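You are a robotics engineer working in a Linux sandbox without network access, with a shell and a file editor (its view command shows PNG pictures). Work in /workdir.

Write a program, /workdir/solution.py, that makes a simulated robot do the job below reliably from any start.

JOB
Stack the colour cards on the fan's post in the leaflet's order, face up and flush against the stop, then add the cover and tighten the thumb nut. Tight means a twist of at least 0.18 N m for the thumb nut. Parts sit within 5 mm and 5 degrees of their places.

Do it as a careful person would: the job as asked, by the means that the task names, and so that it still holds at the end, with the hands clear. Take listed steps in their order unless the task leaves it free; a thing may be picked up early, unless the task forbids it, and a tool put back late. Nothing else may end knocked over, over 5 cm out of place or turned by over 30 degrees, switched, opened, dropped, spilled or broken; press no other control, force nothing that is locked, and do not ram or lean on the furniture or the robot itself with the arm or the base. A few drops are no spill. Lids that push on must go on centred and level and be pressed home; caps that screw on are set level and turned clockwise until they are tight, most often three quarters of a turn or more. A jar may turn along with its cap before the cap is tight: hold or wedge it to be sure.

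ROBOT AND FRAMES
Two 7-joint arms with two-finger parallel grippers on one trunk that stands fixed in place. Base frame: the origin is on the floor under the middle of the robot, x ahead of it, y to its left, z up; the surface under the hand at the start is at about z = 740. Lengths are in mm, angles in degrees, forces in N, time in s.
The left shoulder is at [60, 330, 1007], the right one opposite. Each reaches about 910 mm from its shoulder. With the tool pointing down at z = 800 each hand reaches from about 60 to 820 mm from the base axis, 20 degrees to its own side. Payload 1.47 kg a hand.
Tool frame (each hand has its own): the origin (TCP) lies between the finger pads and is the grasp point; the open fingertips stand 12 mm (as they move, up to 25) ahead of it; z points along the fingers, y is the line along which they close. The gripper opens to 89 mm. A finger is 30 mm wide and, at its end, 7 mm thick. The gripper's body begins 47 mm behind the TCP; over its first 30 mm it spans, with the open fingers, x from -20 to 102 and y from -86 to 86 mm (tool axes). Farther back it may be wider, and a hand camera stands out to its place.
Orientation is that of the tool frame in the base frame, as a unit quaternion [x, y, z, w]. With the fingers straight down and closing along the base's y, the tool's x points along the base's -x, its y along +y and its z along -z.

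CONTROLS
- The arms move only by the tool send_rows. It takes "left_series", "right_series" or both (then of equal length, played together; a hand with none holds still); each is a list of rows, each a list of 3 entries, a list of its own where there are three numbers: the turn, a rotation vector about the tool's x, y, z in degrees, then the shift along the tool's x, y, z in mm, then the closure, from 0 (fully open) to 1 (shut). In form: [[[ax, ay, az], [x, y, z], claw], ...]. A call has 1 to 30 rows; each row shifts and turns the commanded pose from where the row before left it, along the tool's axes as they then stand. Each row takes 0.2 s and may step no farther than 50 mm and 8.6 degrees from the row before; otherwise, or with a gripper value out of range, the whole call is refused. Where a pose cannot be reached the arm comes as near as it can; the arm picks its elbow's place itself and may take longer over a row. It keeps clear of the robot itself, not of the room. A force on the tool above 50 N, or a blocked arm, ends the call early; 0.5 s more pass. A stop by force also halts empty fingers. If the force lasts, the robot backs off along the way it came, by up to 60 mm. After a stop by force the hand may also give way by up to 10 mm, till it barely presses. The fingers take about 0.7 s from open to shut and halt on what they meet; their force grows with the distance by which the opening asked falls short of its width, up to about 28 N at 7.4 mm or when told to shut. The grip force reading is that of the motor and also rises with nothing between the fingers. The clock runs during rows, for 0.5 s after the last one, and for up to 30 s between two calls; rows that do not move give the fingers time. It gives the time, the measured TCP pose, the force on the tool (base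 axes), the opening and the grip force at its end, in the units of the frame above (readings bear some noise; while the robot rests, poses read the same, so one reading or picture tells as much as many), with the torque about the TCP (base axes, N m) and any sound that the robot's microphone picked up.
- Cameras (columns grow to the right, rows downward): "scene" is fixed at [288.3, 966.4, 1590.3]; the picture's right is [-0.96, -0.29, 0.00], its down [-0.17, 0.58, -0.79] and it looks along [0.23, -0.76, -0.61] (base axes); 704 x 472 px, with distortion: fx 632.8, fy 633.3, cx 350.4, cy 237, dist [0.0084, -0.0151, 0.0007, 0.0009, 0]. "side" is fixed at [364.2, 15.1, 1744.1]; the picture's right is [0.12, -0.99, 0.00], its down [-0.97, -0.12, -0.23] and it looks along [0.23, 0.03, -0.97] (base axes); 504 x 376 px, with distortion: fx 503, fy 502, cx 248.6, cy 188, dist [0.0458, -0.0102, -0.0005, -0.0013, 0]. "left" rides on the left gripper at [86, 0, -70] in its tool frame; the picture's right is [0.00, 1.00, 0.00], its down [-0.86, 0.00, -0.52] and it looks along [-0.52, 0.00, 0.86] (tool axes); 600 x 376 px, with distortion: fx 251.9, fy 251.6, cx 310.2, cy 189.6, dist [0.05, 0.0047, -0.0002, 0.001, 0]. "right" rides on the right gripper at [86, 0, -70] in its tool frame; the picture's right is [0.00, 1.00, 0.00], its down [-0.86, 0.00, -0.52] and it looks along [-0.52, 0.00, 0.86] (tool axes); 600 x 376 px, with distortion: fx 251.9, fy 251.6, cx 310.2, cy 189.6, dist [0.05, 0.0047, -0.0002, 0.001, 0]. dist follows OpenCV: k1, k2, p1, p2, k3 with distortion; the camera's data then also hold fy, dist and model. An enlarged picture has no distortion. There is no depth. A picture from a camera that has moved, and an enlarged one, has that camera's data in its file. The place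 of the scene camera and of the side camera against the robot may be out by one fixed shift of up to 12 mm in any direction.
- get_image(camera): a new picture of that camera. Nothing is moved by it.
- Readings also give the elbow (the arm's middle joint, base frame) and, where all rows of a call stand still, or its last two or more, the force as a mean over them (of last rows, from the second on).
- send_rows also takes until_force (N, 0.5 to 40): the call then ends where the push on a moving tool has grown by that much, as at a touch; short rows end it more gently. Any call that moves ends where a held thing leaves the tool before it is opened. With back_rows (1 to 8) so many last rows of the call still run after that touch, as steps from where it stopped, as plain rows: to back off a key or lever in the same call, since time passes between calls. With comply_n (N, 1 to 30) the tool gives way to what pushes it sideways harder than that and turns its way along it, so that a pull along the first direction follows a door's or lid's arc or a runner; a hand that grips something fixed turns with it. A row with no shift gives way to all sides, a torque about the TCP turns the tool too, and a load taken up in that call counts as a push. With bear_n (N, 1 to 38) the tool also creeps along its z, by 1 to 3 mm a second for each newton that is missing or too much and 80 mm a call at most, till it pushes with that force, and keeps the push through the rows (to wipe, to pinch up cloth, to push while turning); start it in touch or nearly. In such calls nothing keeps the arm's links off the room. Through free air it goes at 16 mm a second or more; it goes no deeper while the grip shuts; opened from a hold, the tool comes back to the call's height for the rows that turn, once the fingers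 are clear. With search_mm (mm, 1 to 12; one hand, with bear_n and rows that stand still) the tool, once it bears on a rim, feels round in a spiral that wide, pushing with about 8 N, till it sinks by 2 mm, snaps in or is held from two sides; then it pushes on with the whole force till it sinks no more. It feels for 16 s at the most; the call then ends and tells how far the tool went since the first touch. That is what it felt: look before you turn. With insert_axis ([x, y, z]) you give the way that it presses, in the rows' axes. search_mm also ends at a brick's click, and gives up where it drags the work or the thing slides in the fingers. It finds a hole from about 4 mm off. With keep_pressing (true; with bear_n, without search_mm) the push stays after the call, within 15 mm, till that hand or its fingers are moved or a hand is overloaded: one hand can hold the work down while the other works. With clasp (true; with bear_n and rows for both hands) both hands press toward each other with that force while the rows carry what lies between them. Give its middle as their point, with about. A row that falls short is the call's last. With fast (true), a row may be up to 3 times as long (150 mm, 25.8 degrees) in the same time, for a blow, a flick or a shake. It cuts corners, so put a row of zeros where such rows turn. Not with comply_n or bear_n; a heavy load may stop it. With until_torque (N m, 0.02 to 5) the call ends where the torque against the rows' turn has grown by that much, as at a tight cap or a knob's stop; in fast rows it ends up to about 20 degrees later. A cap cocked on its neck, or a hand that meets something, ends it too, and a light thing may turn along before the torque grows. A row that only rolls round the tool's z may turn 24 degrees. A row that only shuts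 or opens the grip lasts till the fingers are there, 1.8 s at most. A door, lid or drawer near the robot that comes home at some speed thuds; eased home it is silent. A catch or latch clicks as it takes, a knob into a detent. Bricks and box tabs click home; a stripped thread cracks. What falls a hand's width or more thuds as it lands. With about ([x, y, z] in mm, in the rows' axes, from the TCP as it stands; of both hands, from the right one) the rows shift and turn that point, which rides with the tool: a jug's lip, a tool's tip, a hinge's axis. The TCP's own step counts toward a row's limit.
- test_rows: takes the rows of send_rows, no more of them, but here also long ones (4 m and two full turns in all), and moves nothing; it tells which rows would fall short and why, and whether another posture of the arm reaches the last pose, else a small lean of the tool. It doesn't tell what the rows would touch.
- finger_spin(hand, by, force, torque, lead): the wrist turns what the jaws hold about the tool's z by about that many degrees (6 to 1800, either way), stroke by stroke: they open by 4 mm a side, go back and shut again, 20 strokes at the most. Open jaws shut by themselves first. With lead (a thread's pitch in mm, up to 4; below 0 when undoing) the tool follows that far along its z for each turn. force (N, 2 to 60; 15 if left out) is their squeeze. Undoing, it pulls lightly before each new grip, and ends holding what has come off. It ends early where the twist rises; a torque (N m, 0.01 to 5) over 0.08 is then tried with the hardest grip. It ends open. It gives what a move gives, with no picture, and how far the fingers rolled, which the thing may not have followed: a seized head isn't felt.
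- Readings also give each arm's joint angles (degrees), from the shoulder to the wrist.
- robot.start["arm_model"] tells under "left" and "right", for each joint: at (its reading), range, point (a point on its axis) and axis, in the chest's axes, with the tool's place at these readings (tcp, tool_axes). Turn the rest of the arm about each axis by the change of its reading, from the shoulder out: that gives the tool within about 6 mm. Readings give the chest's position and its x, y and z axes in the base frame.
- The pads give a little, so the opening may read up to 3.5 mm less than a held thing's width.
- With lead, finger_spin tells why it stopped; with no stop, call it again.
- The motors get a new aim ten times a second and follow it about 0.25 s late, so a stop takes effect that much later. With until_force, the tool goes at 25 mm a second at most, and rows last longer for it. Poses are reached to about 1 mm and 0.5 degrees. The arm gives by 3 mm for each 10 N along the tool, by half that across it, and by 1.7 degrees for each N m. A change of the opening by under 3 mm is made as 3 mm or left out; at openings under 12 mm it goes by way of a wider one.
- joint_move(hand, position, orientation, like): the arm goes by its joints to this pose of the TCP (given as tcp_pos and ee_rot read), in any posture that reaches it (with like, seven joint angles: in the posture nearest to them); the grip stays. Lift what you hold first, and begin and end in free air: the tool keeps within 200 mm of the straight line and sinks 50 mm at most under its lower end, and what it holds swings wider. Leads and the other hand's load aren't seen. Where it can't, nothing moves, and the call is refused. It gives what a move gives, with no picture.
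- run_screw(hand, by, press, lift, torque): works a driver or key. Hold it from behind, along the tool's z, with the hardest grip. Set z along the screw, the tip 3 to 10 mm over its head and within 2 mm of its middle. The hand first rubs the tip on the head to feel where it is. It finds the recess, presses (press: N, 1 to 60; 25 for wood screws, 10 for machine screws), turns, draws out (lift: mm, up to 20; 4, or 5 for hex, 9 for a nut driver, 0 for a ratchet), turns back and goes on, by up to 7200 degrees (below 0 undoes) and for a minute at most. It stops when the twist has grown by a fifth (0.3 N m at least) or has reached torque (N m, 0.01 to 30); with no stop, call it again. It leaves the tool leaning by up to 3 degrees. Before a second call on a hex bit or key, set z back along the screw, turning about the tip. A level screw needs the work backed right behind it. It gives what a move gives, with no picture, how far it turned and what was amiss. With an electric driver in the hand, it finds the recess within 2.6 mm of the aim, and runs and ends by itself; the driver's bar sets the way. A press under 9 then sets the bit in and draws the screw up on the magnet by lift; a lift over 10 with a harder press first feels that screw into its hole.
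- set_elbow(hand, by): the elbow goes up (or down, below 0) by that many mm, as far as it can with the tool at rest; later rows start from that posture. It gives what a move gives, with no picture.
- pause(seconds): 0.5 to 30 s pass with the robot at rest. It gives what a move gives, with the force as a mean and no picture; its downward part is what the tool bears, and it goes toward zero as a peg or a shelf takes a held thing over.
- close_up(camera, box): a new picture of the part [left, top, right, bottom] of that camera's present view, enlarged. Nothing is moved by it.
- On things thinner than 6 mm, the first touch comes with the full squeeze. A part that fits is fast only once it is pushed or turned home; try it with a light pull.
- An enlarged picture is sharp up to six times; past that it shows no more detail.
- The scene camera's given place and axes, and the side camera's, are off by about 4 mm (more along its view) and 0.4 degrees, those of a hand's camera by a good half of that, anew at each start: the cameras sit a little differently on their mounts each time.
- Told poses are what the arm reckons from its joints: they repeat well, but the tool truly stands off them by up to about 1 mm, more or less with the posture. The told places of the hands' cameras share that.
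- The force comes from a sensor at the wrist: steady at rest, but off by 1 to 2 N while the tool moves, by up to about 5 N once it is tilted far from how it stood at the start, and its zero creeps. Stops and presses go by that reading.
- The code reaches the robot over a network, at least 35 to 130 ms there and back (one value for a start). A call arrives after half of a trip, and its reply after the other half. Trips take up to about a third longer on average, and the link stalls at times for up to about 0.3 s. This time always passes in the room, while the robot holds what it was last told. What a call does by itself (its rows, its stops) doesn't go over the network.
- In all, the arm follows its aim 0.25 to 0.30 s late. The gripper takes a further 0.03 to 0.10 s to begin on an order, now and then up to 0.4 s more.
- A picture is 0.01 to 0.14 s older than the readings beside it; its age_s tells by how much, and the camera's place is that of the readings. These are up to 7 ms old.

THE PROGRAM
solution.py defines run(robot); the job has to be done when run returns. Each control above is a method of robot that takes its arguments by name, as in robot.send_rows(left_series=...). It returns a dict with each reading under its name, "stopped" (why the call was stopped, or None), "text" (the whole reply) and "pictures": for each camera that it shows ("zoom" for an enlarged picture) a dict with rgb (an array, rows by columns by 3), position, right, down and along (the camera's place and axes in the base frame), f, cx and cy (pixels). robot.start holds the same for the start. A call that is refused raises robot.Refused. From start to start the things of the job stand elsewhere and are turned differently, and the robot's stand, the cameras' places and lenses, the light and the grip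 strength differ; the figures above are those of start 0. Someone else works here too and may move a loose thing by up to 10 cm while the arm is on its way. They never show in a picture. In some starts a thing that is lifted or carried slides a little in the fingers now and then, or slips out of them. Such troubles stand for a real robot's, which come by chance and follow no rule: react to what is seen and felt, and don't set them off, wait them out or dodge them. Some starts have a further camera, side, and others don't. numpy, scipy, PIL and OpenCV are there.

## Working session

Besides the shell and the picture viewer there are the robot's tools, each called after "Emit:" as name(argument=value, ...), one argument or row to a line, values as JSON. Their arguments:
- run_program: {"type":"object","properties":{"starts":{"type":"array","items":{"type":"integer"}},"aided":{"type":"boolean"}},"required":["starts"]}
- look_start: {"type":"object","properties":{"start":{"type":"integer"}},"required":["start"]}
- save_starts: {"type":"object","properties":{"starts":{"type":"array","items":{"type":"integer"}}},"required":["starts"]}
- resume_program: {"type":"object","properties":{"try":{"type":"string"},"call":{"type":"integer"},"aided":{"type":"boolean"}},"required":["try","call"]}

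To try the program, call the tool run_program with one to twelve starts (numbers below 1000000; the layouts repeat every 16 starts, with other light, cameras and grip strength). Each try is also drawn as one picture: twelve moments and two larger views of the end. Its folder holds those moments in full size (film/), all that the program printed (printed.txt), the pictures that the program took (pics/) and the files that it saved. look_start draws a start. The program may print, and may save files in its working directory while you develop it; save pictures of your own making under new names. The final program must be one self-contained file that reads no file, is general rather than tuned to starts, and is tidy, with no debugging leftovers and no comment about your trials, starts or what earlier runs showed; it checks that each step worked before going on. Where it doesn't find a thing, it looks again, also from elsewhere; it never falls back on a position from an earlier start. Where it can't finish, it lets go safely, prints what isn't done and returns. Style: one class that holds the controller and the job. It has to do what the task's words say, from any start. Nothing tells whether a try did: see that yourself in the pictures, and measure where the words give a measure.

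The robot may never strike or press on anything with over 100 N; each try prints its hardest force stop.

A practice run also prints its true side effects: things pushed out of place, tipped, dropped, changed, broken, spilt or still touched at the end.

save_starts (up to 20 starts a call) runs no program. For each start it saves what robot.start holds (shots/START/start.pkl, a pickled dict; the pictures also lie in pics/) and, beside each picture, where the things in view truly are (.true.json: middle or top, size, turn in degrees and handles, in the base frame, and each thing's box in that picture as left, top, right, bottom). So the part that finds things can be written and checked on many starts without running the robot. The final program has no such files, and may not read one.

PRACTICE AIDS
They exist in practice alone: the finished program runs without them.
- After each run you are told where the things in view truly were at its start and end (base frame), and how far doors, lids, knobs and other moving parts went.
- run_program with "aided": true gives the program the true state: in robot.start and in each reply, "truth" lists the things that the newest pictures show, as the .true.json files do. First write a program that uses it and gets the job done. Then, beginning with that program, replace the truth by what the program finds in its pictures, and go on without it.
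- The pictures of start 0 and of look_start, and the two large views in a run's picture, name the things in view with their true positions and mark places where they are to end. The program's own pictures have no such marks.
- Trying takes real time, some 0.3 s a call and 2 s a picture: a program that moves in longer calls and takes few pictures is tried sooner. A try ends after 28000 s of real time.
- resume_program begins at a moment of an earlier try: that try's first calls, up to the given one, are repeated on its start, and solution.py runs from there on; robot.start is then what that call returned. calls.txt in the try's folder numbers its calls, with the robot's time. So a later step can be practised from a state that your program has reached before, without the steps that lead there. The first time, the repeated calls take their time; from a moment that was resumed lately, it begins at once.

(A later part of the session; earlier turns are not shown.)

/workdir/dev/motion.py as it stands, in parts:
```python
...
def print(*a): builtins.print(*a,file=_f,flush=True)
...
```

```bash
cd /workdir; cat runs/041_*/printed.txt | wc -c; ls runs/041_start124/pics | head -6; cat > tmp/seq.py <<'E'
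import sys,re
code={'get_image':'I','close_up':'z','finger_spin':'S','joint_move':'|','set_elbow':'e'}
for run in sys.argv[1:]:
    s=''.join(code.get(l.split()[-1],'') for l in open(run+'/calls.txt') if l.strip())
    print(run[-8:],s.count('I'),s.count('z'),s)
E
python3 tmp/seq.py runs/040_start11{2,3,5} runs/032_start76 runs/041_*
```

```text
0
000_left.json
000_left.png
000_right.json
000_right.png
000_scene.json
000_scene.png
start112 63 22 III|Iz|III|IIIII|III|IzIz|IIIzII|IIIzII|IIIzII|IIIzIIIIIzII|IIIzII|IIIzII|IIIzII|||IIIzII|Iz|zzzzz|zSzSzSz|
start113 64 26 III|eIz|II|II|IIII|IIIIzIzIIIzII|IIIzII|IIIzII|IIIzIIIIIzII|IIIzII|IIIzII|IIIzIIIIIzIIIzzzzIzzzzzzzSzSzSz|
start115 66 27 III|Iz|III|IIIII|III|IzIz|IIIzIIzII|IIIzII|IIIzII|IIIzIIIIIzII|IIIzII|IIIzII|IIIzII|||IIIzII|Iz|zzIzzzzzzz|zSzSzSz|
_start76 74 66 IIIe|Iz|I|I|I|IIIII|III|IzIz|IIIzII|IIIzII|IIIzII|IIIzIIIIIzII|IIIzII|IIIzII|IIIzII|||IIIzII|Iz|zzIzzzzzzIz|Iz|IzzzzIzzzzzzzIzzzzzzIzzz|Izzzzz|IzzzzzIzzzIzze|zzzz|zSzSzSz|
start124 63 22 III|Iz|I|I|I|IIIII|III|IzIz|IIIzII|IIIzII|IIIzII|IIIzIIIIIzII|IIIzII|IIIzII|IIIzII|||IIIzII|Izz|zzzzz|zSzSz|
start125 63 22 IIIe|Ize|III|IIIII|III|IzIz|IIIzII|IIIzII|IIIzII|IIIzIIIIIzII|IIIzII|IIIzII|IIIzII|||IIIzII|Iz|zzzzz|zSzSzSz|
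start126 64 26 III|Iz|III|IIIII|III|IzIz|IIIzII|IIIzII|IIIzII|IIIzIIIIIzII|IIIzII|IIIzII|IIIzII||IIIzIIIz|zze|Izzzzzzz|zSzSzSz|
start127 63 22 III|Ize|III|IIIII|III|IzIz|IIIzII|IIIzII|IIIzII|IIIzIIIIIzII|IIIzII|IIIzII|IIIzII|IIIzIIIzzzzzzzSzSzSz|
start128 63 22 IIIe|Iz|III|IIIII|III|IzIz|IIIzII|IIIzII|IIIzII|IIIzIIIIIzII|IIIzII|IIIzII|IIIzII|||IIIzII|Iz|zzzzz|zSzSzSz|
start129 63 23 III|eIz|II|II|IIII|IIIIzIzIIIzII|IIIzII|IIIzII|IIIzIIIIIzII|IIIzII|IIIzII|IIIzIIIIIzIIIzzzzzzzzSzSzSz|
start130 64 27 IIIe||Iz|III|IIIII|III|IzIz|IIIzII|IIIzII|IIIzII|IIIzIIIIIzII|IIIzII|IIIzII|IIIzII|IIIzIIIzzzzIzzzzzzzzSzSzSz|
start131 64 27 IIIe|Iz|III|IIIII|III|IzIz|IIIzII|IIIzII|IIIzII|IIIzIIIIIzII|IIIzII|IIIzII|IIIzII|||IIIzII|Izz|zzIzzzzzzz|zSzSzSz|
start132 68 24 III|Iz|III|IIIII|III|IzIz|IIIzII|IIIzII|IIIzII|IIIzIIIIIzIIIIIzII|IIIzII|IIIzII|IIIzII||IIIzIIIzz|zzzzz|zSzSzSz|
start133 63 23 III|eIze|III|IIIII|III|IzIzIIIzIIIIIzII|IIIzII|IIIzIIIIIzII|IIIzII|IIIzIIIIIzIIIIIzIIIzzzzzzzzSzSzSz|
start134 69 24 III|eIz|I|I|I|IIIII|III|IzIz|IIIzII|IIIzIIzII|IIIzII|IIIzIIIIIzII|IIIzII|IIIIIIIzII|IIIzII|IIIzIIIzzzzzzzzSzSzSz|
start135 63 23 III|eIz|II|II|IIII|IIIIzIzIIIzII|IIIzII|IIIzII|IIIzIIIIIzII|IIIzII|IIIzII|IIIzIIIIIzIIIzz|zzzzz|zSzSzSz|
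```

Emit:
run_program(
  starts=[136,137,138,139,140,141,142,143],
)

```text
start 136: the program ran to its end; ended at 677 s after 399 calls; force stops 0; side effects: none; picture: runs/042_start136/film.png
truly, at the start (base frame, mm): blue colour card middle [604.0, -205.0, 763.0], turned -90.0 degrees; teal colour card middle [676.0, 245.0, 763.0], turned -90.0 degrees; green colour card middle [748.0, -205.0, 763.0], turned -90.0 degrees; yellow colour card middle [532.0, 245.0, 763.0], turned -90.0 degrees; orange colour card middle [748.0, 245.0, 763.0], turned -90.0 degrees; red colour card middle [676.0, -205.0, 763.0], turned -90.0 degrees; pink colour card middle [604.0, 245.0, 763.0], turned -90.0 degrees; grey colour card middle [532.0, -205.0, 763.0], turned -90.0 degrees; fan cover middle [735.0, 20.0, 763.0], turned -90.0 degrees; thumb nut middle [512.0, -80.0, 759.0], turned 89.0 degrees; fan back middle [630.0, 20.0, 779.0], turned -90.0 degrees; colour fan board middle [640.0, 20.0, 750.0], turned -90.0 degrees
truly, at the end (base frame, mm): blue colour card middle [631.0, 20.0, 763.0], turned -89.0 degrees; teal colour card middle [632.0, 20.0, 767.0], turned -89.0 degrees; green colour card middle [632.0, 20.0, 771.0], turned -89.0 degrees; yellow colour card middle [631.0, 20.0, 775.0], turned -89.0 degrees; orange colour card middle [631.0, 20.0, 779.0], turned -89.0 degrees; red colour card middle [631.0, 20.0, 783.0], turned -90.0 degrees; pink colour card middle [630.0, 20.0, 787.0], turned -90.0 degrees; grey colour card middle [630.0, 20.0, 791.0], turned -90.0 degrees; fan cover middle [631.0, 20.0, 795.0], turned -90.0 degrees; thumb nut middle [630.0, 80.0, 804.0], turned 62.0 degrees; grey t-shirt middle [603.0,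 548.0, 781.0], its own corners (two of the hem, then the upper outer ends) [[734.0, 547.0, 743.0], [587.0, 524.0, 742.0], [700.0, 652.0, 741.0], [688.0, 481.0, 741.0]], the middle of its top edge [473.0, 573.0, 747.0], 13% lying open

start 137: the program ran to its end; ended at 683 s after 398 calls; force stops 0; side effects: none; picture: runs/042_start137/film.png
truly, at the start (base frame, mm): blue colour card middle [554.0, -205.0, 763.0], turned -90.0 degrees; teal colour card middle [626.0, 245.0, 763.0], turned -90.0 degrees; green colour card middle [698.0, -205.0, 763.0], turned -90.0 degrees; yellow colour card middle [482.0, 245.0, 763.0], turned -90.0 degrees; orange colour card middle [698.0, 245.0, 763.0], turned -90.0 degrees; red colour card middle [626.0, -205.0, 763.0], turned -90.0 degrees; pink colour card middle [554.0, 245.0, 763.0], turned -90.0 degrees; grey colour card middle [482.0, -205.0, 763.0], turned -90.0 degrees; fan cover middle [685.0, 20.0, 763.0], turned -90.0 degrees; thumb nut middle [455.0, 39.0, 759.0], turned 159.0 degrees; fan back middle [580.0, 20.0, 779.0], turned -90.0 degrees; colour fan board middle [590.0, 20.0, 750.0], turned -90.0 degrees; grey t-shirt middle [552.0, 548.0, 781.0], its own corners (two of the hem, then the upper outer ends) [[684.0, 547.0, 743.0], [537.0, 524.0, 742.0], [649.0, 653.0, 741.0], [637.0, 482.0, 741.0]], the middle of its top edge [423.0, 573.0, 747.0], 13% lying open
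truly, at the end (base frame, mm): blue colour card middle [581.0, 20.0, 763.0], turned -89.0 degrees; teal colour card middle [581.0, 20.0, 767.0], turned -89.0 degrees; green colour card middle [581.0, 20.0, 771.0], turned -89.0 degrees; yellow colour card middle [581.0, 20.0, 775.0], turned -89.0 degrees; orange colour card middle [581.0, 20.0, 779.0], turned -89.0 degrees; red colour card middle [581.0, 20.0, 783.0], turned -89.0 degrees; pink colour card middle [581.0, 20.0, 787.0], turned -89.0 degrees; grey colour card middle [581.0, 20.0, 791.0], turned -89.0 degrees; fan cover middle [581.0, 20.0, 795.0], turned -89.0 degrees; thumb nut middle [580.0, 80.0, 804.0], turned 128.0 degrees; grey t-shirt middle [552.0, 548.0, 781.0], its own corners (two of the hem, then the upper outer ends) [[684.0, 547.0, 743.0], [537.0, 524.0, 742.0], [649.0, 653.0, 741.0], [637.0, 482.0, 741.0]], the middle of its top edge [423.0, 573.0, 747.0], 13% lying open; fan back middle [581.0, 20.0, 779.0], turned -90.0 degrees

start 138: the program ran to its end; ended at 625 s after 372 calls; force stops 0; side effects: none; picture: runs/042_start138/film.png
truly, at the start (base frame, mm): blue colour card middle [504.0, -305.0, 763.0], turned -90.0 degrees; teal colour card middle [576.0, 145.0, 763.0], turned -90.0 degrees; green colour card middle [648.0, -305.0, 763.0], turned -90.0 degrees; yellow colour card middle [432.0, 145.0, 763.0], turned -90.0 degrees; orange colour card middle [648.0, 145.0, 763.0], turned -90.0 degrees; red colour card middle [576.0, -305.0, 763.0], turned -90.0 degrees; pink colour card middle [504.0, 145.0, 763.0], turned -90.0 degrees; grey colour card middle [432.0, -305.0, 763.0], turned -90.0 degrees; fan cover middle [635.0, -80.0,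 763.0], turned -90.0 degrees; thumb nut middle [425.0, -124.0, 759.0], turned 19.0 degrees; fan back middle [530.0, -80.0, 779.0], turned -90.0 degrees; colour fan board middle [540.0, -80.0, 750.0], turned -90.0 degrees
truly, at the end (base frame, mm): blue colour card middle [531.0, -81.0, 763.0], turned -90.0 degrees; teal colour card middle [531.0, -81.0, 767.0], turned -90.0 degrees; green colour card middle [531.0, -81.0, 771.0], turned -90.0 degrees; yellow colour card middle [531.0, -81.0, 775.0], turned -90.0 degrees; orange colour card middle [531.0, -81.0, 779.0], turned -90.0 degrees; red colour card middle [531.0, -81.0, 783.0], turned -90.0 degrees; pink colour card middle [531.0, -81.0, 787.0], turned -90.0 degrees; grey colour card middle [531.0, -81.0, 791.0], turned -90.0 degrees; fan cover middle [531.0, -81.0, 795.0], turned -90.0 degrees; thumb nut middle [531.0, -20.0, 804.0], turned -21.0 degrees; grey t-shirt middle [502.0, 448.0, 781.0], its own corners (two of the hem, then the upper outer ends) [[634.0, 447.0, 743.0], [487.0, 424.0, 742.0], [599.0, 553.0, 741.0], [588.0, 382.0, 741.0]], the middle of its top edge [373.0, 473.0, 747.0], 13% lying open; fan back middle [531.0, -80.0, 779.0], turned -90.0 degrees; colour fan board middle [540.0, -80.0, 750.0], turned -90.0 degrees

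start 139: the program ran to its end; ended at 612 s after 375 calls; force stops 0; side effects: none; picture: runs/042_start139/film.png
truly, at the start (base frame, mm): blue colour card middle [504.0, -305.0, 763.0], turned -90.0 degrees; teal colour card middle [576.0, 145.0, 763.0], turned -90.0 degrees; green colour card middle [648.0, -305.0, 763.0], turned -90.0 degrees; yellow colour card middle [432.0, 145.0, 763.0], turned -90.0 degrees; orange colour card middle [648.0, 145.0, 763.0], turned -90.0 degrees; red colour card middle [576.0, -305.0, 763.0], turned -90.0 degrees; pink colour card middle [504.0, 145.0, 763.0], turned -90.0 degrees; grey colour card middle [432.0, -305.0, 763.0], turned -90.0 degrees; fan cover middle [635.0, -80.0, 763.0], turned -90.0 degrees; thumb nut middle [460.0, -103.0, 759.0], turned -93.0 degrees; fan back middle [530.0, -80.0, 779.0], turned -90.0 degrees; colour fan board middle [540.0, -80.0, 750.0], turned -90.0 degrees; grey t-shirt middle [502.0, 448.0, 781.0], its own corners (two of the hem, then the upper outer ends) [[634.0, 447.0, 743.0], [487.0, 424.0, 742.0], [599.0, 553.0, 741.0], [588.0, 382.0, 741.0]], the middle of its top edge [373.0, 473.0, 747.0], 13% lying open
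truly, at the end (base frame, mm): blue colour card middle [530.0, -81.0, 763.0], turned -90.0 degrees; teal colour card middle [530.0, -80.0, 767.0], turned -90.0 degrees; green colour card middle [530.0, -80.0, 771.0], turned -90.0 degrees; yellow colour card middle [530.0, -80.0, 775.0], turned -90.0 degrees; orange colour card middle [530.0, -80.0, 779.0], turned -90.0 degrees; red colour card middle [530.0, -80.0, 783.0], turned -90.0 degrees; pink colour card middle [530.0, -80.0, 787.0], turned -90.0 degrees; grey colour card middle [530.0, -80.0, 791.0], turned -90.0 degrees; fan cover middle [530.0, -80.0, 795.0], turned -91.0 degrees; thumb nut middle [530.0, -20.0, 804.0], turned -137.0 degrees; grey t-shirt middle [502.0, 448.0, 781.0], its own corners (two of the hem, then the upper outer ends) [[634.0, 447.0, 743.0], [487.0, 424.0, 742.0], [599.0, 553.0, 741.0], [588.0, 382.0, 741.0]], the middle of its top edge [373.0, 473.0, 747.0], 13% lying open; fan back middle [530.0, -80.0, 779.0], turned -90.0 degrees; colour fan board middle [540.0, -80.0, 750.0], turned -90.0 degrees

start 140: the program ran to its end; ended at 657 s after 386 calls; force stops 0; side effects: none; picture: runs/042_start140/film.png
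truly, at the start (base frame, mm): blue colour card middle [504.0, -205.0, 763.0], turned -90.0 degrees; teal colour card middle [576.0, 245.0, 763.0], turned -90.0 degrees; green colour card middle [648.0, -205.0, 763.0], turned -90.0 degrees; yellow colour card middle [432.0, 245.0, 763.0], turned -90.0 degrees; orange colour card middle [648.0, 245.0, 763.0], turned -90.0 degrees; red colour card middle [576.0, -205.0, 763.0], turned -90.0 degrees; pink colour card middle [504.0, 245.0, 763.0], turned -90.0 degrees; grey colour card middle [432.0, -205.0, 763.0], turned -90.0 degrees; fan cover middle [635.0, 20.0, 763.0], turned -90.0 degrees; thumb nut middle [393.0, -20.0, 759.0], turned 128.0 degrees; fan back middle [530.0, 20.0, 779.0], turned -90.0 degrees; colour fan board middle [540.0, 20.0, 750.0], turned -90.0 degrees; leaflet middle [814.0, -41.0, 873.0], turned -90.0 degrees
truly, at the end (base frame, mm): blue colour card middle [531.0, 20.0, 763.0], turned -89.0 degrees; teal colour card middle [531.0, 19.0, 767.0], turned -89.0 degrees; green colour card middle [531.0, 20.0, 771.0], turned -89.0 degrees; yellow colour card middle [531.0, 20.0, 775.0], turned -89.0 degrees; orange colour card middle [531.0, 20.0, 779.0], turned -89.0 degrees; red colour card middle [531.0, 19.0, 783.0], turned -89.0 degrees; pink colour card middle [531.0, 20.0, 787.0], turned -89.0 degrees; grey colour card middle [531.0, 20.0, 791.0], turned -89.0 degrees; fan cover middle [531.0, 20.0, 795.0], turned -89.0 degrees; thumb nut middle [530.0, 80.0, 804.0], turned 93.0 degrees; grey t-shirt middle [502.0, 548.0, 781.0], its own corners (two of the hem, then the upper outer ends) [[634.0, 547.0, 743.0], [487.0, 524.0, 742.0], [599.0, 653.0, 741.0], [587.0, 482.0,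 741.0]], the middle of its top edge [373.0, 573.0, 747.0], 13% lying open; fan back middle [530.0, 20.0, 779.0], turned -90.0 degrees; colour fan board middle [540.0, 20.0, 750.0], turned -90.0 degrees

start 141: the program ran to its end; ended at 680 s after 388 calls; force stops 0; side effects: none; picture: runs/042_start141/film.png
truly, at the start (base frame, mm): blue colour card middle [554.0, -205.0, 763.0], turned -90.0 degrees; teal colour card middle [626.0, 245.0, 763.0], turned -90.0 degrees; green colour card middle [698.0, -205.0, 763.0], turned -90.0 degrees; yellow colour card middle [482.0, 245.0, 763.0], turned -90.0 degrees; orange colour card middle [698.0, 245.0, 763.0], turned -90.0 degrees; red colour card middle [626.0, -205.0, 763.0], turned -90.0 degrees; pink colour card middle [554.0, 245.0, 763.0], turned -90.0 degrees; grey colour card middle [482.0, -205.0, 763.0], turned -90.0 degrees; fan cover middle [685.0, 20.0, 763.0], turned -90.0 degrees; thumb nut middle [504.0, -94.0, 759.0], turned 93.0 degrees; fan back middle [580.0, 20.0, 779.0], turned -90.0 degrees; colour fan board middle [590.0, 20.0, 750.0], turned -90.0 degrees
truly, at the end (base frame, mm): blue colour card middle [581.0, 20.0, 763.0], turned -90.0 degrees; teal colour card middle [581.0, 20.0, 767.0], turned -90.0 degrees; green colour card middle [581.0, 20.0, 771.0], turned -90.0 degrees; yellow colour card middle [581.0, 20.0, 775.0], turned -90.0 degrees; orange colour card middle [581.0, 20.0, 779.0], turned -90.0 degrees; red colour card middle [581.0, 20.0, 783.0], turned -90.0 degrees; pink colour card middle [581.0, 20.0, 787.0], turned -90.0 degrees; grey colour card middle [581.0, 20.0, 791.0], turned -90.0 degrees; fan cover middle [581.0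, 20.0, 795.0], turned -90.0 degrees; thumb nut middle [581.0, 80.0, 804.0], turned 39.0 degrees; grey t-shirt middle [552.0, 548.0, 781.0], its own corners (two of the hem, then the upper outer ends) [[684.0, 547.0, 743.0], [537.0, 524.0, 742.0], [649.0, 653.0, 741.0], [637.0, 482.0, 741.0]], the middle of its top edge [423.0, 573.0, 747.0], 13% lying open; fan back middle [581.0, 20.0, 779.0], turned -90.0 degrees

start 142: the program ran to its end; ended at 698 s after 406 calls; force stops 0; side effects: none; picture: runs/042_start142/film.png
truly, at the start (base frame, mm): blue colour card middle [604.0, -205.0, 763.0], turned -90.0 degrees; teal colour card middle [676.0, 245.0, 763.0], turned -90.0 degrees; green colour card middle [748.0, -205.0, 763.0], turned -90.0 degrees; yellow colour card middle [532.0, 245.0, 763.0], turned -90.0 degrees; orange colour card middle [748.0, 245.0, 763.0], turned -90.0 degrees; red colour card middle [676.0, -205.0, 763.0], turned -90.0 degrees; pink colour card middle [604.0, 245.0, 763.0], turned -90.0 degrees; grey colour card middle [532.0, -205.0, 763.0], turned -90.0 degrees; fan cover middle [735.0, 20.0, 763.0], turned -90.0 degrees; thumb nut middle [477.0, -13.0, 752.0], turned -100.0 degrees; fan back middle [630.0, 20.0, 779.0], turned -90.0 degrees; colour fan board middle [640.0, 20.0, 750.0], turned -90.0 degrees
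truly, at the end (base frame, mm): blue colour card middle [631.0, 20.0, 763.0], turned -90.0 degrees; teal colour card middle [631.0, 19.0, 767.0], turned -90.0 degrees; green colour card middle [631.0, 19.0, 771.0], turned -90.0 degrees; yellow colour card middle [631.0, 19.0, 775.0], turned -90.0 degrees; orange colour card middle [631.0, 20.0, 779.0], turned -90.0 degrees; red colour card middle [631.0, 20.0, 783.0], turned -90.0 degrees; pink colour card middle [631.0, 20.0, 787.0], turned -90.0 degrees; grey colour card middle [631.0, 20.0, 791.0], turned -90.0 degrees; fan cover middle [631.0, 20.0, 795.0], turned -90.0 degrees; thumb nut middle [630.0, 80.0, 804.0], turned -54.0 degrees; grey t-shirt middle [602.0, 548.0, 781.0], its own corners (two of the hem, then the upper outer ends) [[734.0, 547.0, 743.0], [587.0, 524.0, 742.0], [699.0, 653.0, 741.0], [687.0, 482.0, 741.0]], the middle of its top edge [473.0, 573.0, 747.0], 13% lying open

start 143: the program ran to its end; ended at 637 s after 380 calls; force stops 0; side effects: none; picture: runs/042_start143/film.png
truly, at the start (base frame, mm): blue colour card middle [604.0, -155.0, 763.0], turned -90.0 degrees; teal colour card middle [676.0, 295.0, 763.0], turned -90.0 degrees; green colour card middle [748.0, -155.0, 763.0], turned -90.0 degrees; yellow colour card middle [532.0, 295.0, 763.0], turned -90.0 degrees; orange colour card middle [748.0, 295.0, 763.0], turned -90.0 degrees; red colour card middle [676.0, -155.0, 763.0], turned -90.0 degrees; pink colour card middle [604.0, 295.0, 763.0], turned -90.0 degrees; grey colour card middle [532.0, -155.0, 763.0], turned -90.0 degrees; fan cover middle [735.0, 70.0, 763.0], turned -90.0 degrees; thumb nut middle [524.0, 14.0,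 759.0], turned -102.0 degrees; grey t-shirt middle [602.0, 598.0, 781.0], its own corners (two of the hem, then the upper outer ends) [[734.0, 597.0, 743.0], [587.0, 574.0, 742.0], [699.0, 703.0, 741.0], [687.0, 532.0, 741.0]], the middle of its top edge [473.0, 623.0, 747.0], 13% lying open; fan back middle [630.0, 70.0, 779.0], turned -90.0 degrees; colour fan board middle [640.0, 70.0, 750.0], turned -90.0 degrees
truly, at the end (base frame, mm): blue colour card middle [630.0, 70.0, 763.0], turned -90.0 degrees; teal colour card middle [630.0, 70.0, 767.0], turned -90.0 degrees; green colour card middle [630.0, 71.0, 771.0], turned -90.0 degrees; yellow colour card middle [630.0, 70.0, 775.0], turned -90.0 degrees; orange colour card middle [631.0, 70.0, 779.0], turned -90.0 degrees; red colour card middle [630.0, 70.0, 783.0], turned -90.0 degrees; pink colour card middle [631.0, 71.0, 787.0], turned -90.0 degrees; grey colour card middle [630.0, 71.0, 791.0], turned -90.0 degrees; fan cover middle [630.0, 71.0, 795.0], turned -90.0 degrees; thumb nut middle [630.0, 130.0, 804.0], turned -130.0 degrees; grey t-shirt middle [602.0, 598.0, 781.0], its own corners (two of the hem, then the upper outer ends) [[734.0, 597.0, 743.0], [587.0, 574.0, 742.0], [699.0, 703.0, 741.0], [687.0, 532.0, 741.0]], the middle of its top edge [473.0, 623.0, 747.0], 13% lying open
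```

```bash
cd /workdir; cat runs/042_*/printed.txt | wc -c; python3 tmp/seq.py runs/042_*; cat > tmp/tile.py <<'E'
import sys,glob,cv2,numpy as np
run,out,a,b=sys.argv[1],sys.argv[2],int(sys.argv[3]),int(sys.argv[4])
F=[f for f in sorted(glob.glob(run+'/pics/*.png')) if '/000_' not in f]
T=[]
for i,f in list(enumerate(F))[a:b]:
    im=cv2.resize(cv2.imread(f),(400,250)); cv2.putText(im,'%d %s'%(i,f.split('/')[-1][:-4]),(4,16),0,0.55,(0,255,255),2); T.append(im)
while len(T)%4: T.append(T[0]*0)
cv2.imwrite(out,np.vstack([np.hstack(T[i:i+4]) for i in range(0,len(T),4)]))
print(len(F))
E
python3 - <<'E'
for s in ('132','134','130'):
    L=[l.split() for l in open(f'/workdir/runs/041_start{s}/calls.txt') if l.split()[-1] in('get_image','close_up')]
    print(s,' '.join(f"{i}{'I' if l[-1]=='get_image' else 'z'}{float(l[1]):.0f}" for i,l in enumerate(L)))
E
```

```text
0
start136 64 23 III|IIz|I|I|I|IIIII|III|IzIz|IIIzII|IIIzII|IIIzII|IIIzIIIIIzII|IIIzII|IIIzII|IIIzII||IIIzIIIzz|zzzzz|zSzSzSz|
start137 63 22 III|eIze|I|I|I|IIIII|III|IzIz|IIIzII|IIIzII|IIIzII|IIIzIIIIIzII|IIIzII|IIIzII|IIIzII|||IIIzII|Iz|zzzzz|zSzSzSz|
start138 63 23 III|eIz|II|II|IIII|IIIIzIzIIIzII|IIIzII|IIIzII|IIIzIIIIIzII|IIIzII|IIIzII|IIIzIIIIIzIIIzzzzzzzzSzSzSz|
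start139 63 23 III|eIz|II|II|IIII|IIIIzIzIIIzII|IIIzII|IIIzII|IIIzIIIIIzII|IIIzII|IIIzII|IIIzIIIIIzIIIzzzzzzzzSzSzSz|
start140 63 22 IIIe|Iz|I|I|I|IIIII|III|IzIz|IIIzII|IIIzII|IIIzII|IIIzIIIIIzII|IIIzII|IIIzII|IIIzII|||IIIzII|Iz|zzzzz|zSzSzSz|
start141 63 22 IIIe|Iz|III|IIIII|III|IzIz|IIIzII|IIIzII|IIIzII|IIIzIIIIIzII|IIIzII|IIIzII|IIIzII|||IIIzII|Iz|zzzzz|zSzSzSz|
start142 64 26 IIIe|Iz|III|IIIII|III|IzIz|IIIzII|IIIzII|IIIzII|IIIzIIIIIzII|IIIzII|IIIzII|IIIzII||IIIzIIIz|zze|Izzzzzzz|zSzSzSz|
start143 63 22 IIIe||Iz|III|IIIII|III|IzIz|IIIzII|IIIzII|IIIzII|IIIzIIIIIzII|IIIzII|IIIzII|IIIzII|IIIzIIIzzzzzzzSzSzSz|
132 0I0 1I1 2I2 3I19 4z20 5I31 6I34 7I39 8I47 9I51 10I58 11I62 12I65 13I83 14I87 15I90 16I107 17z108 18I120 19z121 20I130 21I134 22I142 23z142 24I146 25I152 26I161 27I164 28I173 29z173 30I175 31I181 32I190 33I194 34I202 35z202 36I206 37I212 38I219 39I222 40I230 41z231 42I237 43I253 44I255 45I257 46I264 47z265 48I266 49I272 50I274 51I277 52I285 53z285 54I290 55I296 56I301 57I304 58I312 59z312 60I316 61I321 62I328 63I332 64I339 65z340 66I344 67I348 68I354 69I357 70I365 71z365 72I370 73I374 74I405 75I408 76I415 77z415 78I420 79I425 80I427 81z427 82z431 83z441 84z444 85z458 86z459 87z464 88z498 89z562 90z626 91z653
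134 0I0 1I1 2I2 3I17 4z17 5I26 6I42 7I55 8I62 9I66 10I73 11I79 12I84 13I104 14I108 15I111 16I129 17z130 18I144 19z145 20I152 21I156 22I164 23z165 24I168 25I174 26I182 27I185 28I194 29z194 30I196 31I204 32z204 33I206 34I214 35I222 36I226 37I234 38z235 39I237 40I243 41I251 42I254 43I262 44z263 45I265 46I272 47I274 48I277 49I285 50z286 51I290 52I298 53I306 54I309 55I317 56z318 57I320 58I329 59I335 60I338 61I349 62I362 63I364 64I366 65I374 66z375 67I377 68I382 69I390 70I393 71I402 72z402 73I404 74I410 75I436 76I440 77I448 78z448 79I450 80I455 81I457 82z457 83z462 84z467 85z470 86z485 87z486 88z490 89z516 90z587 91z651 92z677
130 0I0 1I1 2I2 3I23 4z24 5I32 6I36 7I42 8I50 9I56 10I64 11I68 12I72 13I94 14I98 15I101 16I122 17z123 18I137 19z137 20I143 21I146 22I156 23z156 24I158 25I165 26I171 27I174 28I183 29z183 30I187 31I194 32I202 33I206 34I216 35z216 36I219 37I227 38I233 39I236 40I246 41z246 42I250 43I256 44I258 45I261 46I270 47z270 48I273 49I279 50I288 51I292 52I300 53z300 54I304 55I309 56I317 57I321 58I329 59z329 60I334 61I339 62I346 63I348 64I358 65z358 66I360 67I366 68I398 69I402 70I411 71z411 72I414 73I419 74I421 75z421 76z426 77z430 78z433 79I449 80z449 81z451 82z456 83z459 84z474 85z476 86z480 87z506 88z573 89z636 90z666
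```

```bash
cd /workdir; python3 tmp/tile.py runs/041_start132 tmp/t132.png 38 54; python3 tmp/tile.py runs/041_start134 tmp/t134a.png 26 38; python3 tmp/tile.py runs/041_start134 tmp/t134b.png 59 67; python3 tmp/tile.py runs/041_start130 tmp/t130.png 74 86
```

```text
92
93
93
91
```

View /workdir/tmp/t132.png

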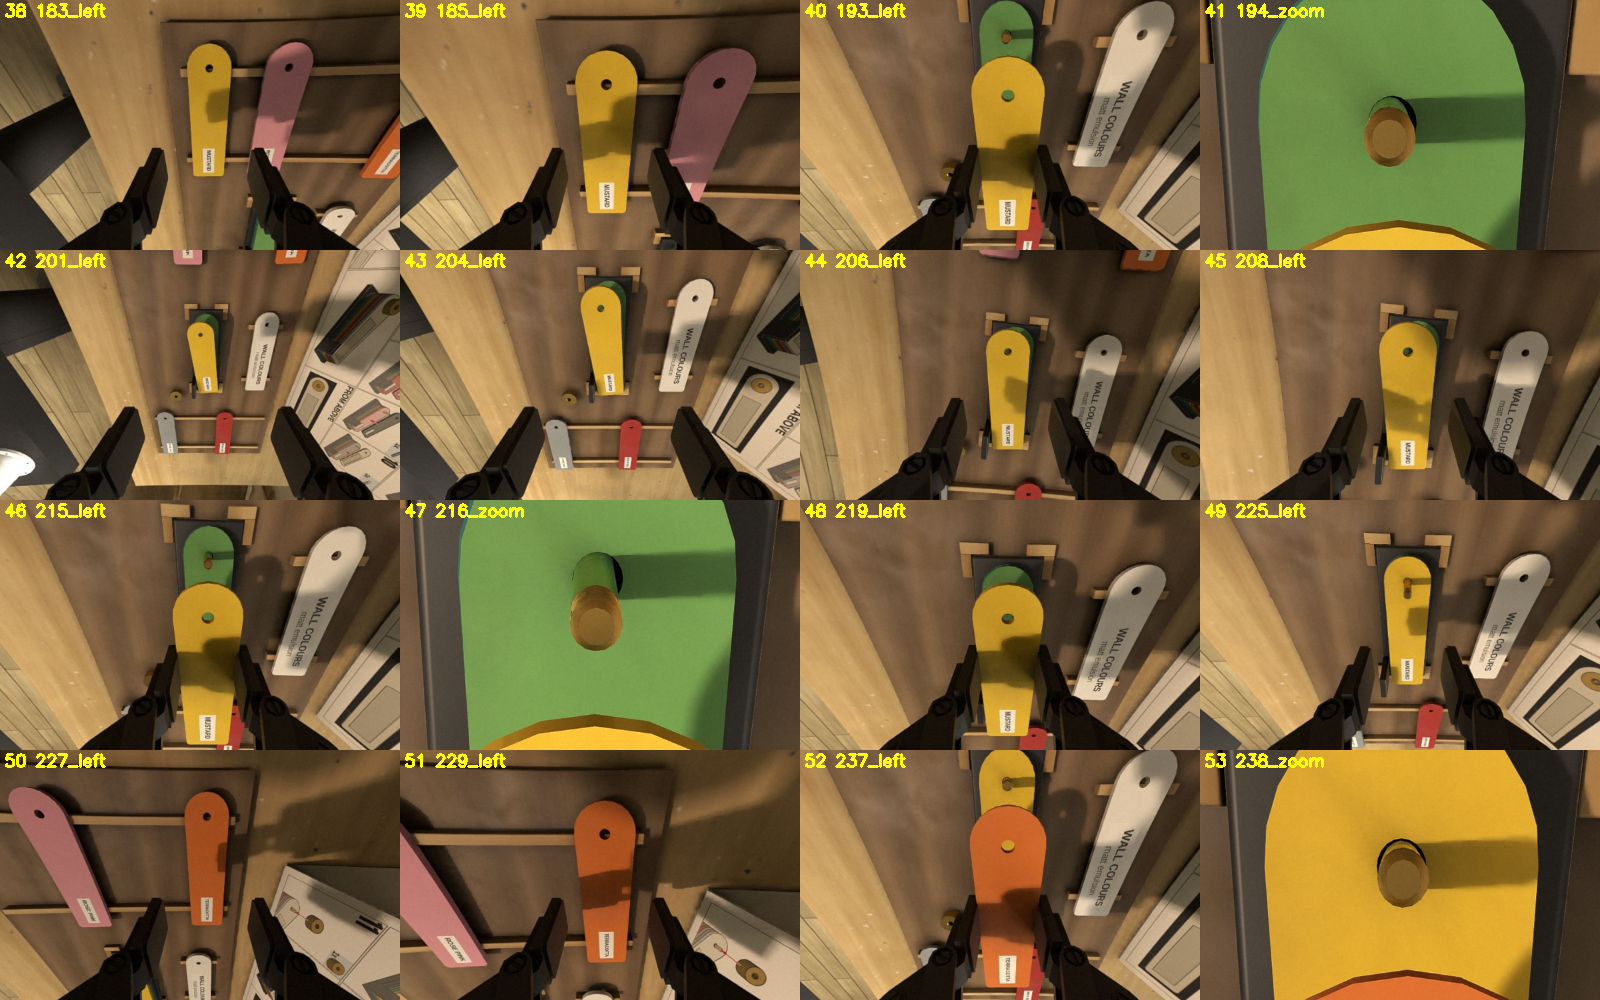

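View /workdir/tmp/t134a.png

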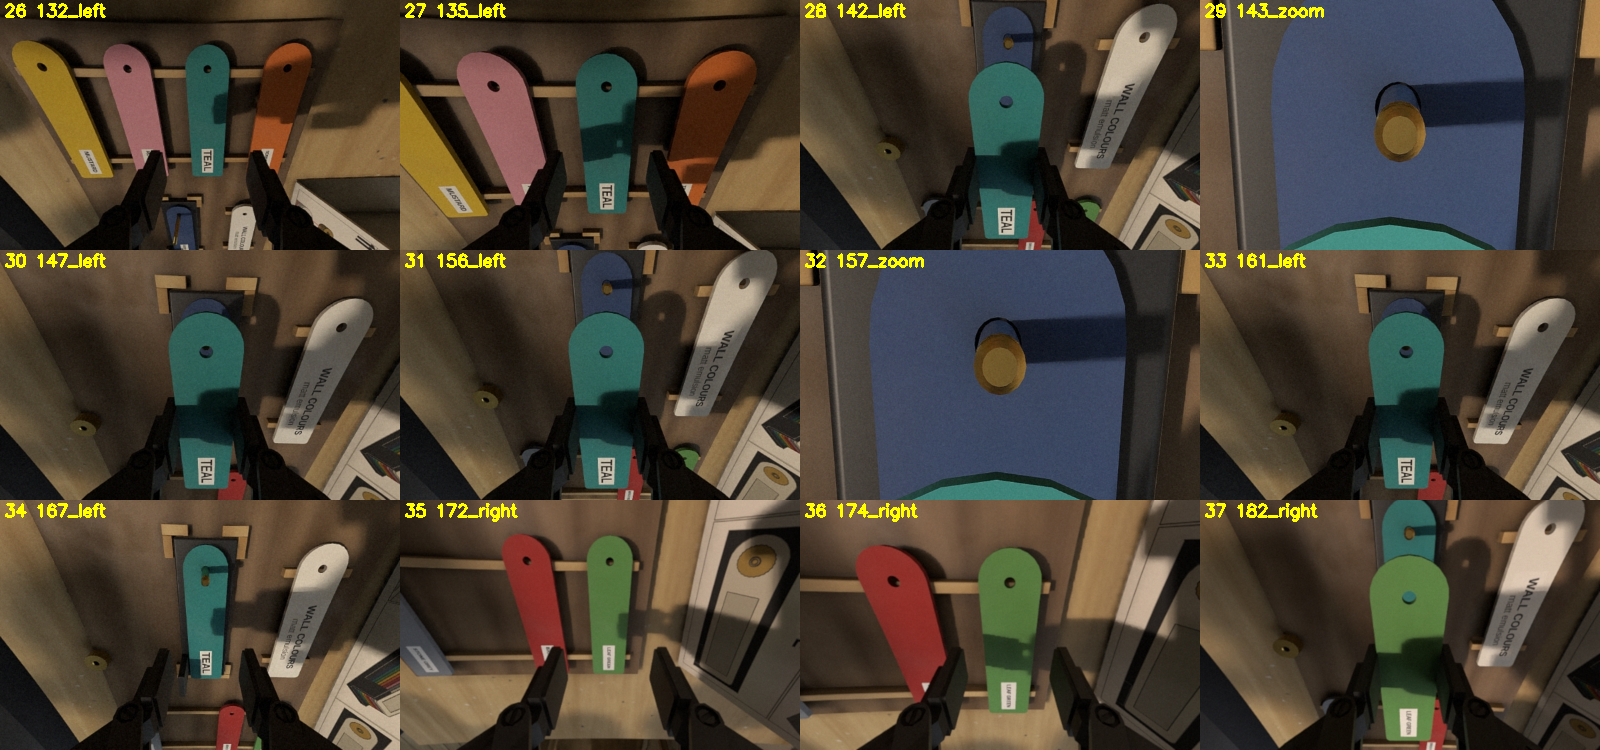

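View /workdir/tmp/t134b.png

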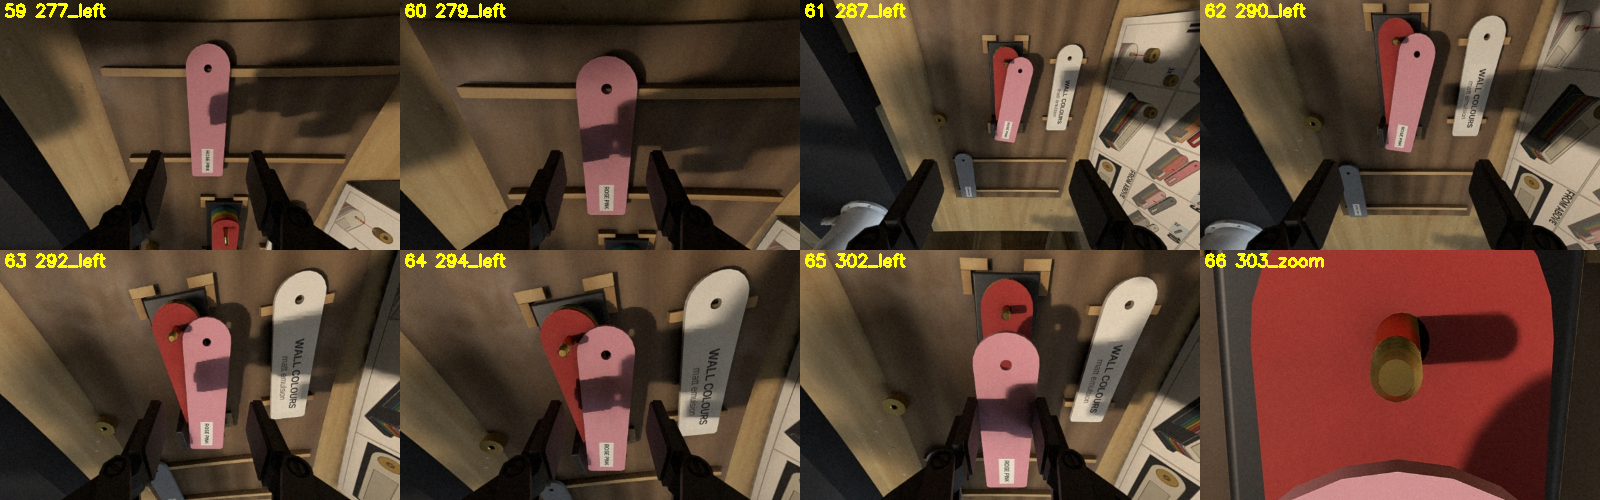

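View /workdir/tmp/t130.png

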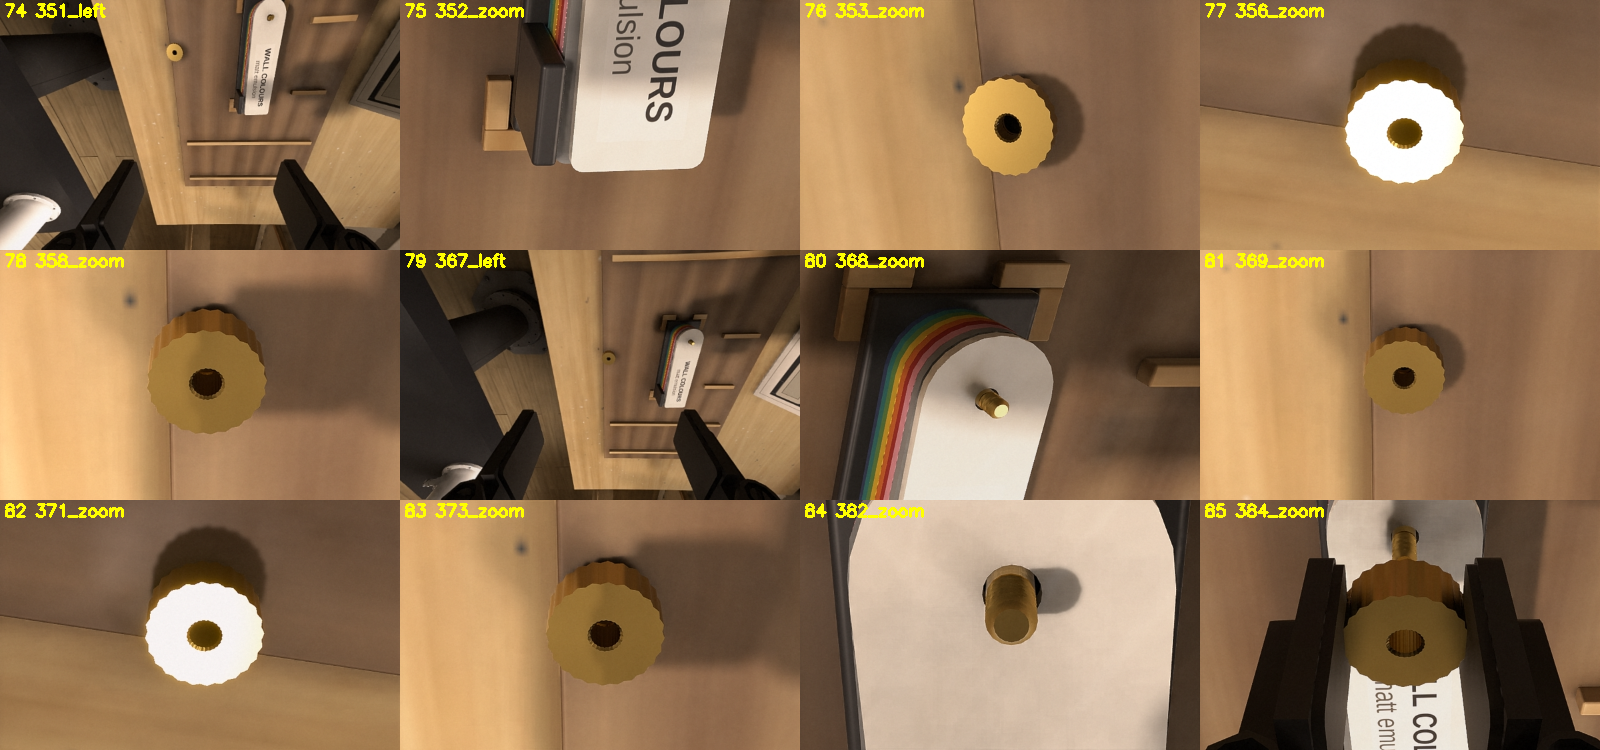

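```bash
cd /workdir; md5sum solution.py runs/041_start124/solution.py runs/042_start143/solution.py
```

```text
57d4441f626ace4679b3bec160136bbd  solution.py
57d4441f626ace4679b3bec160136bbd  runs/041_start124/solution.py
57d4441f626ace4679b3bec160136bbd  runs/042_start143/solution.py
```

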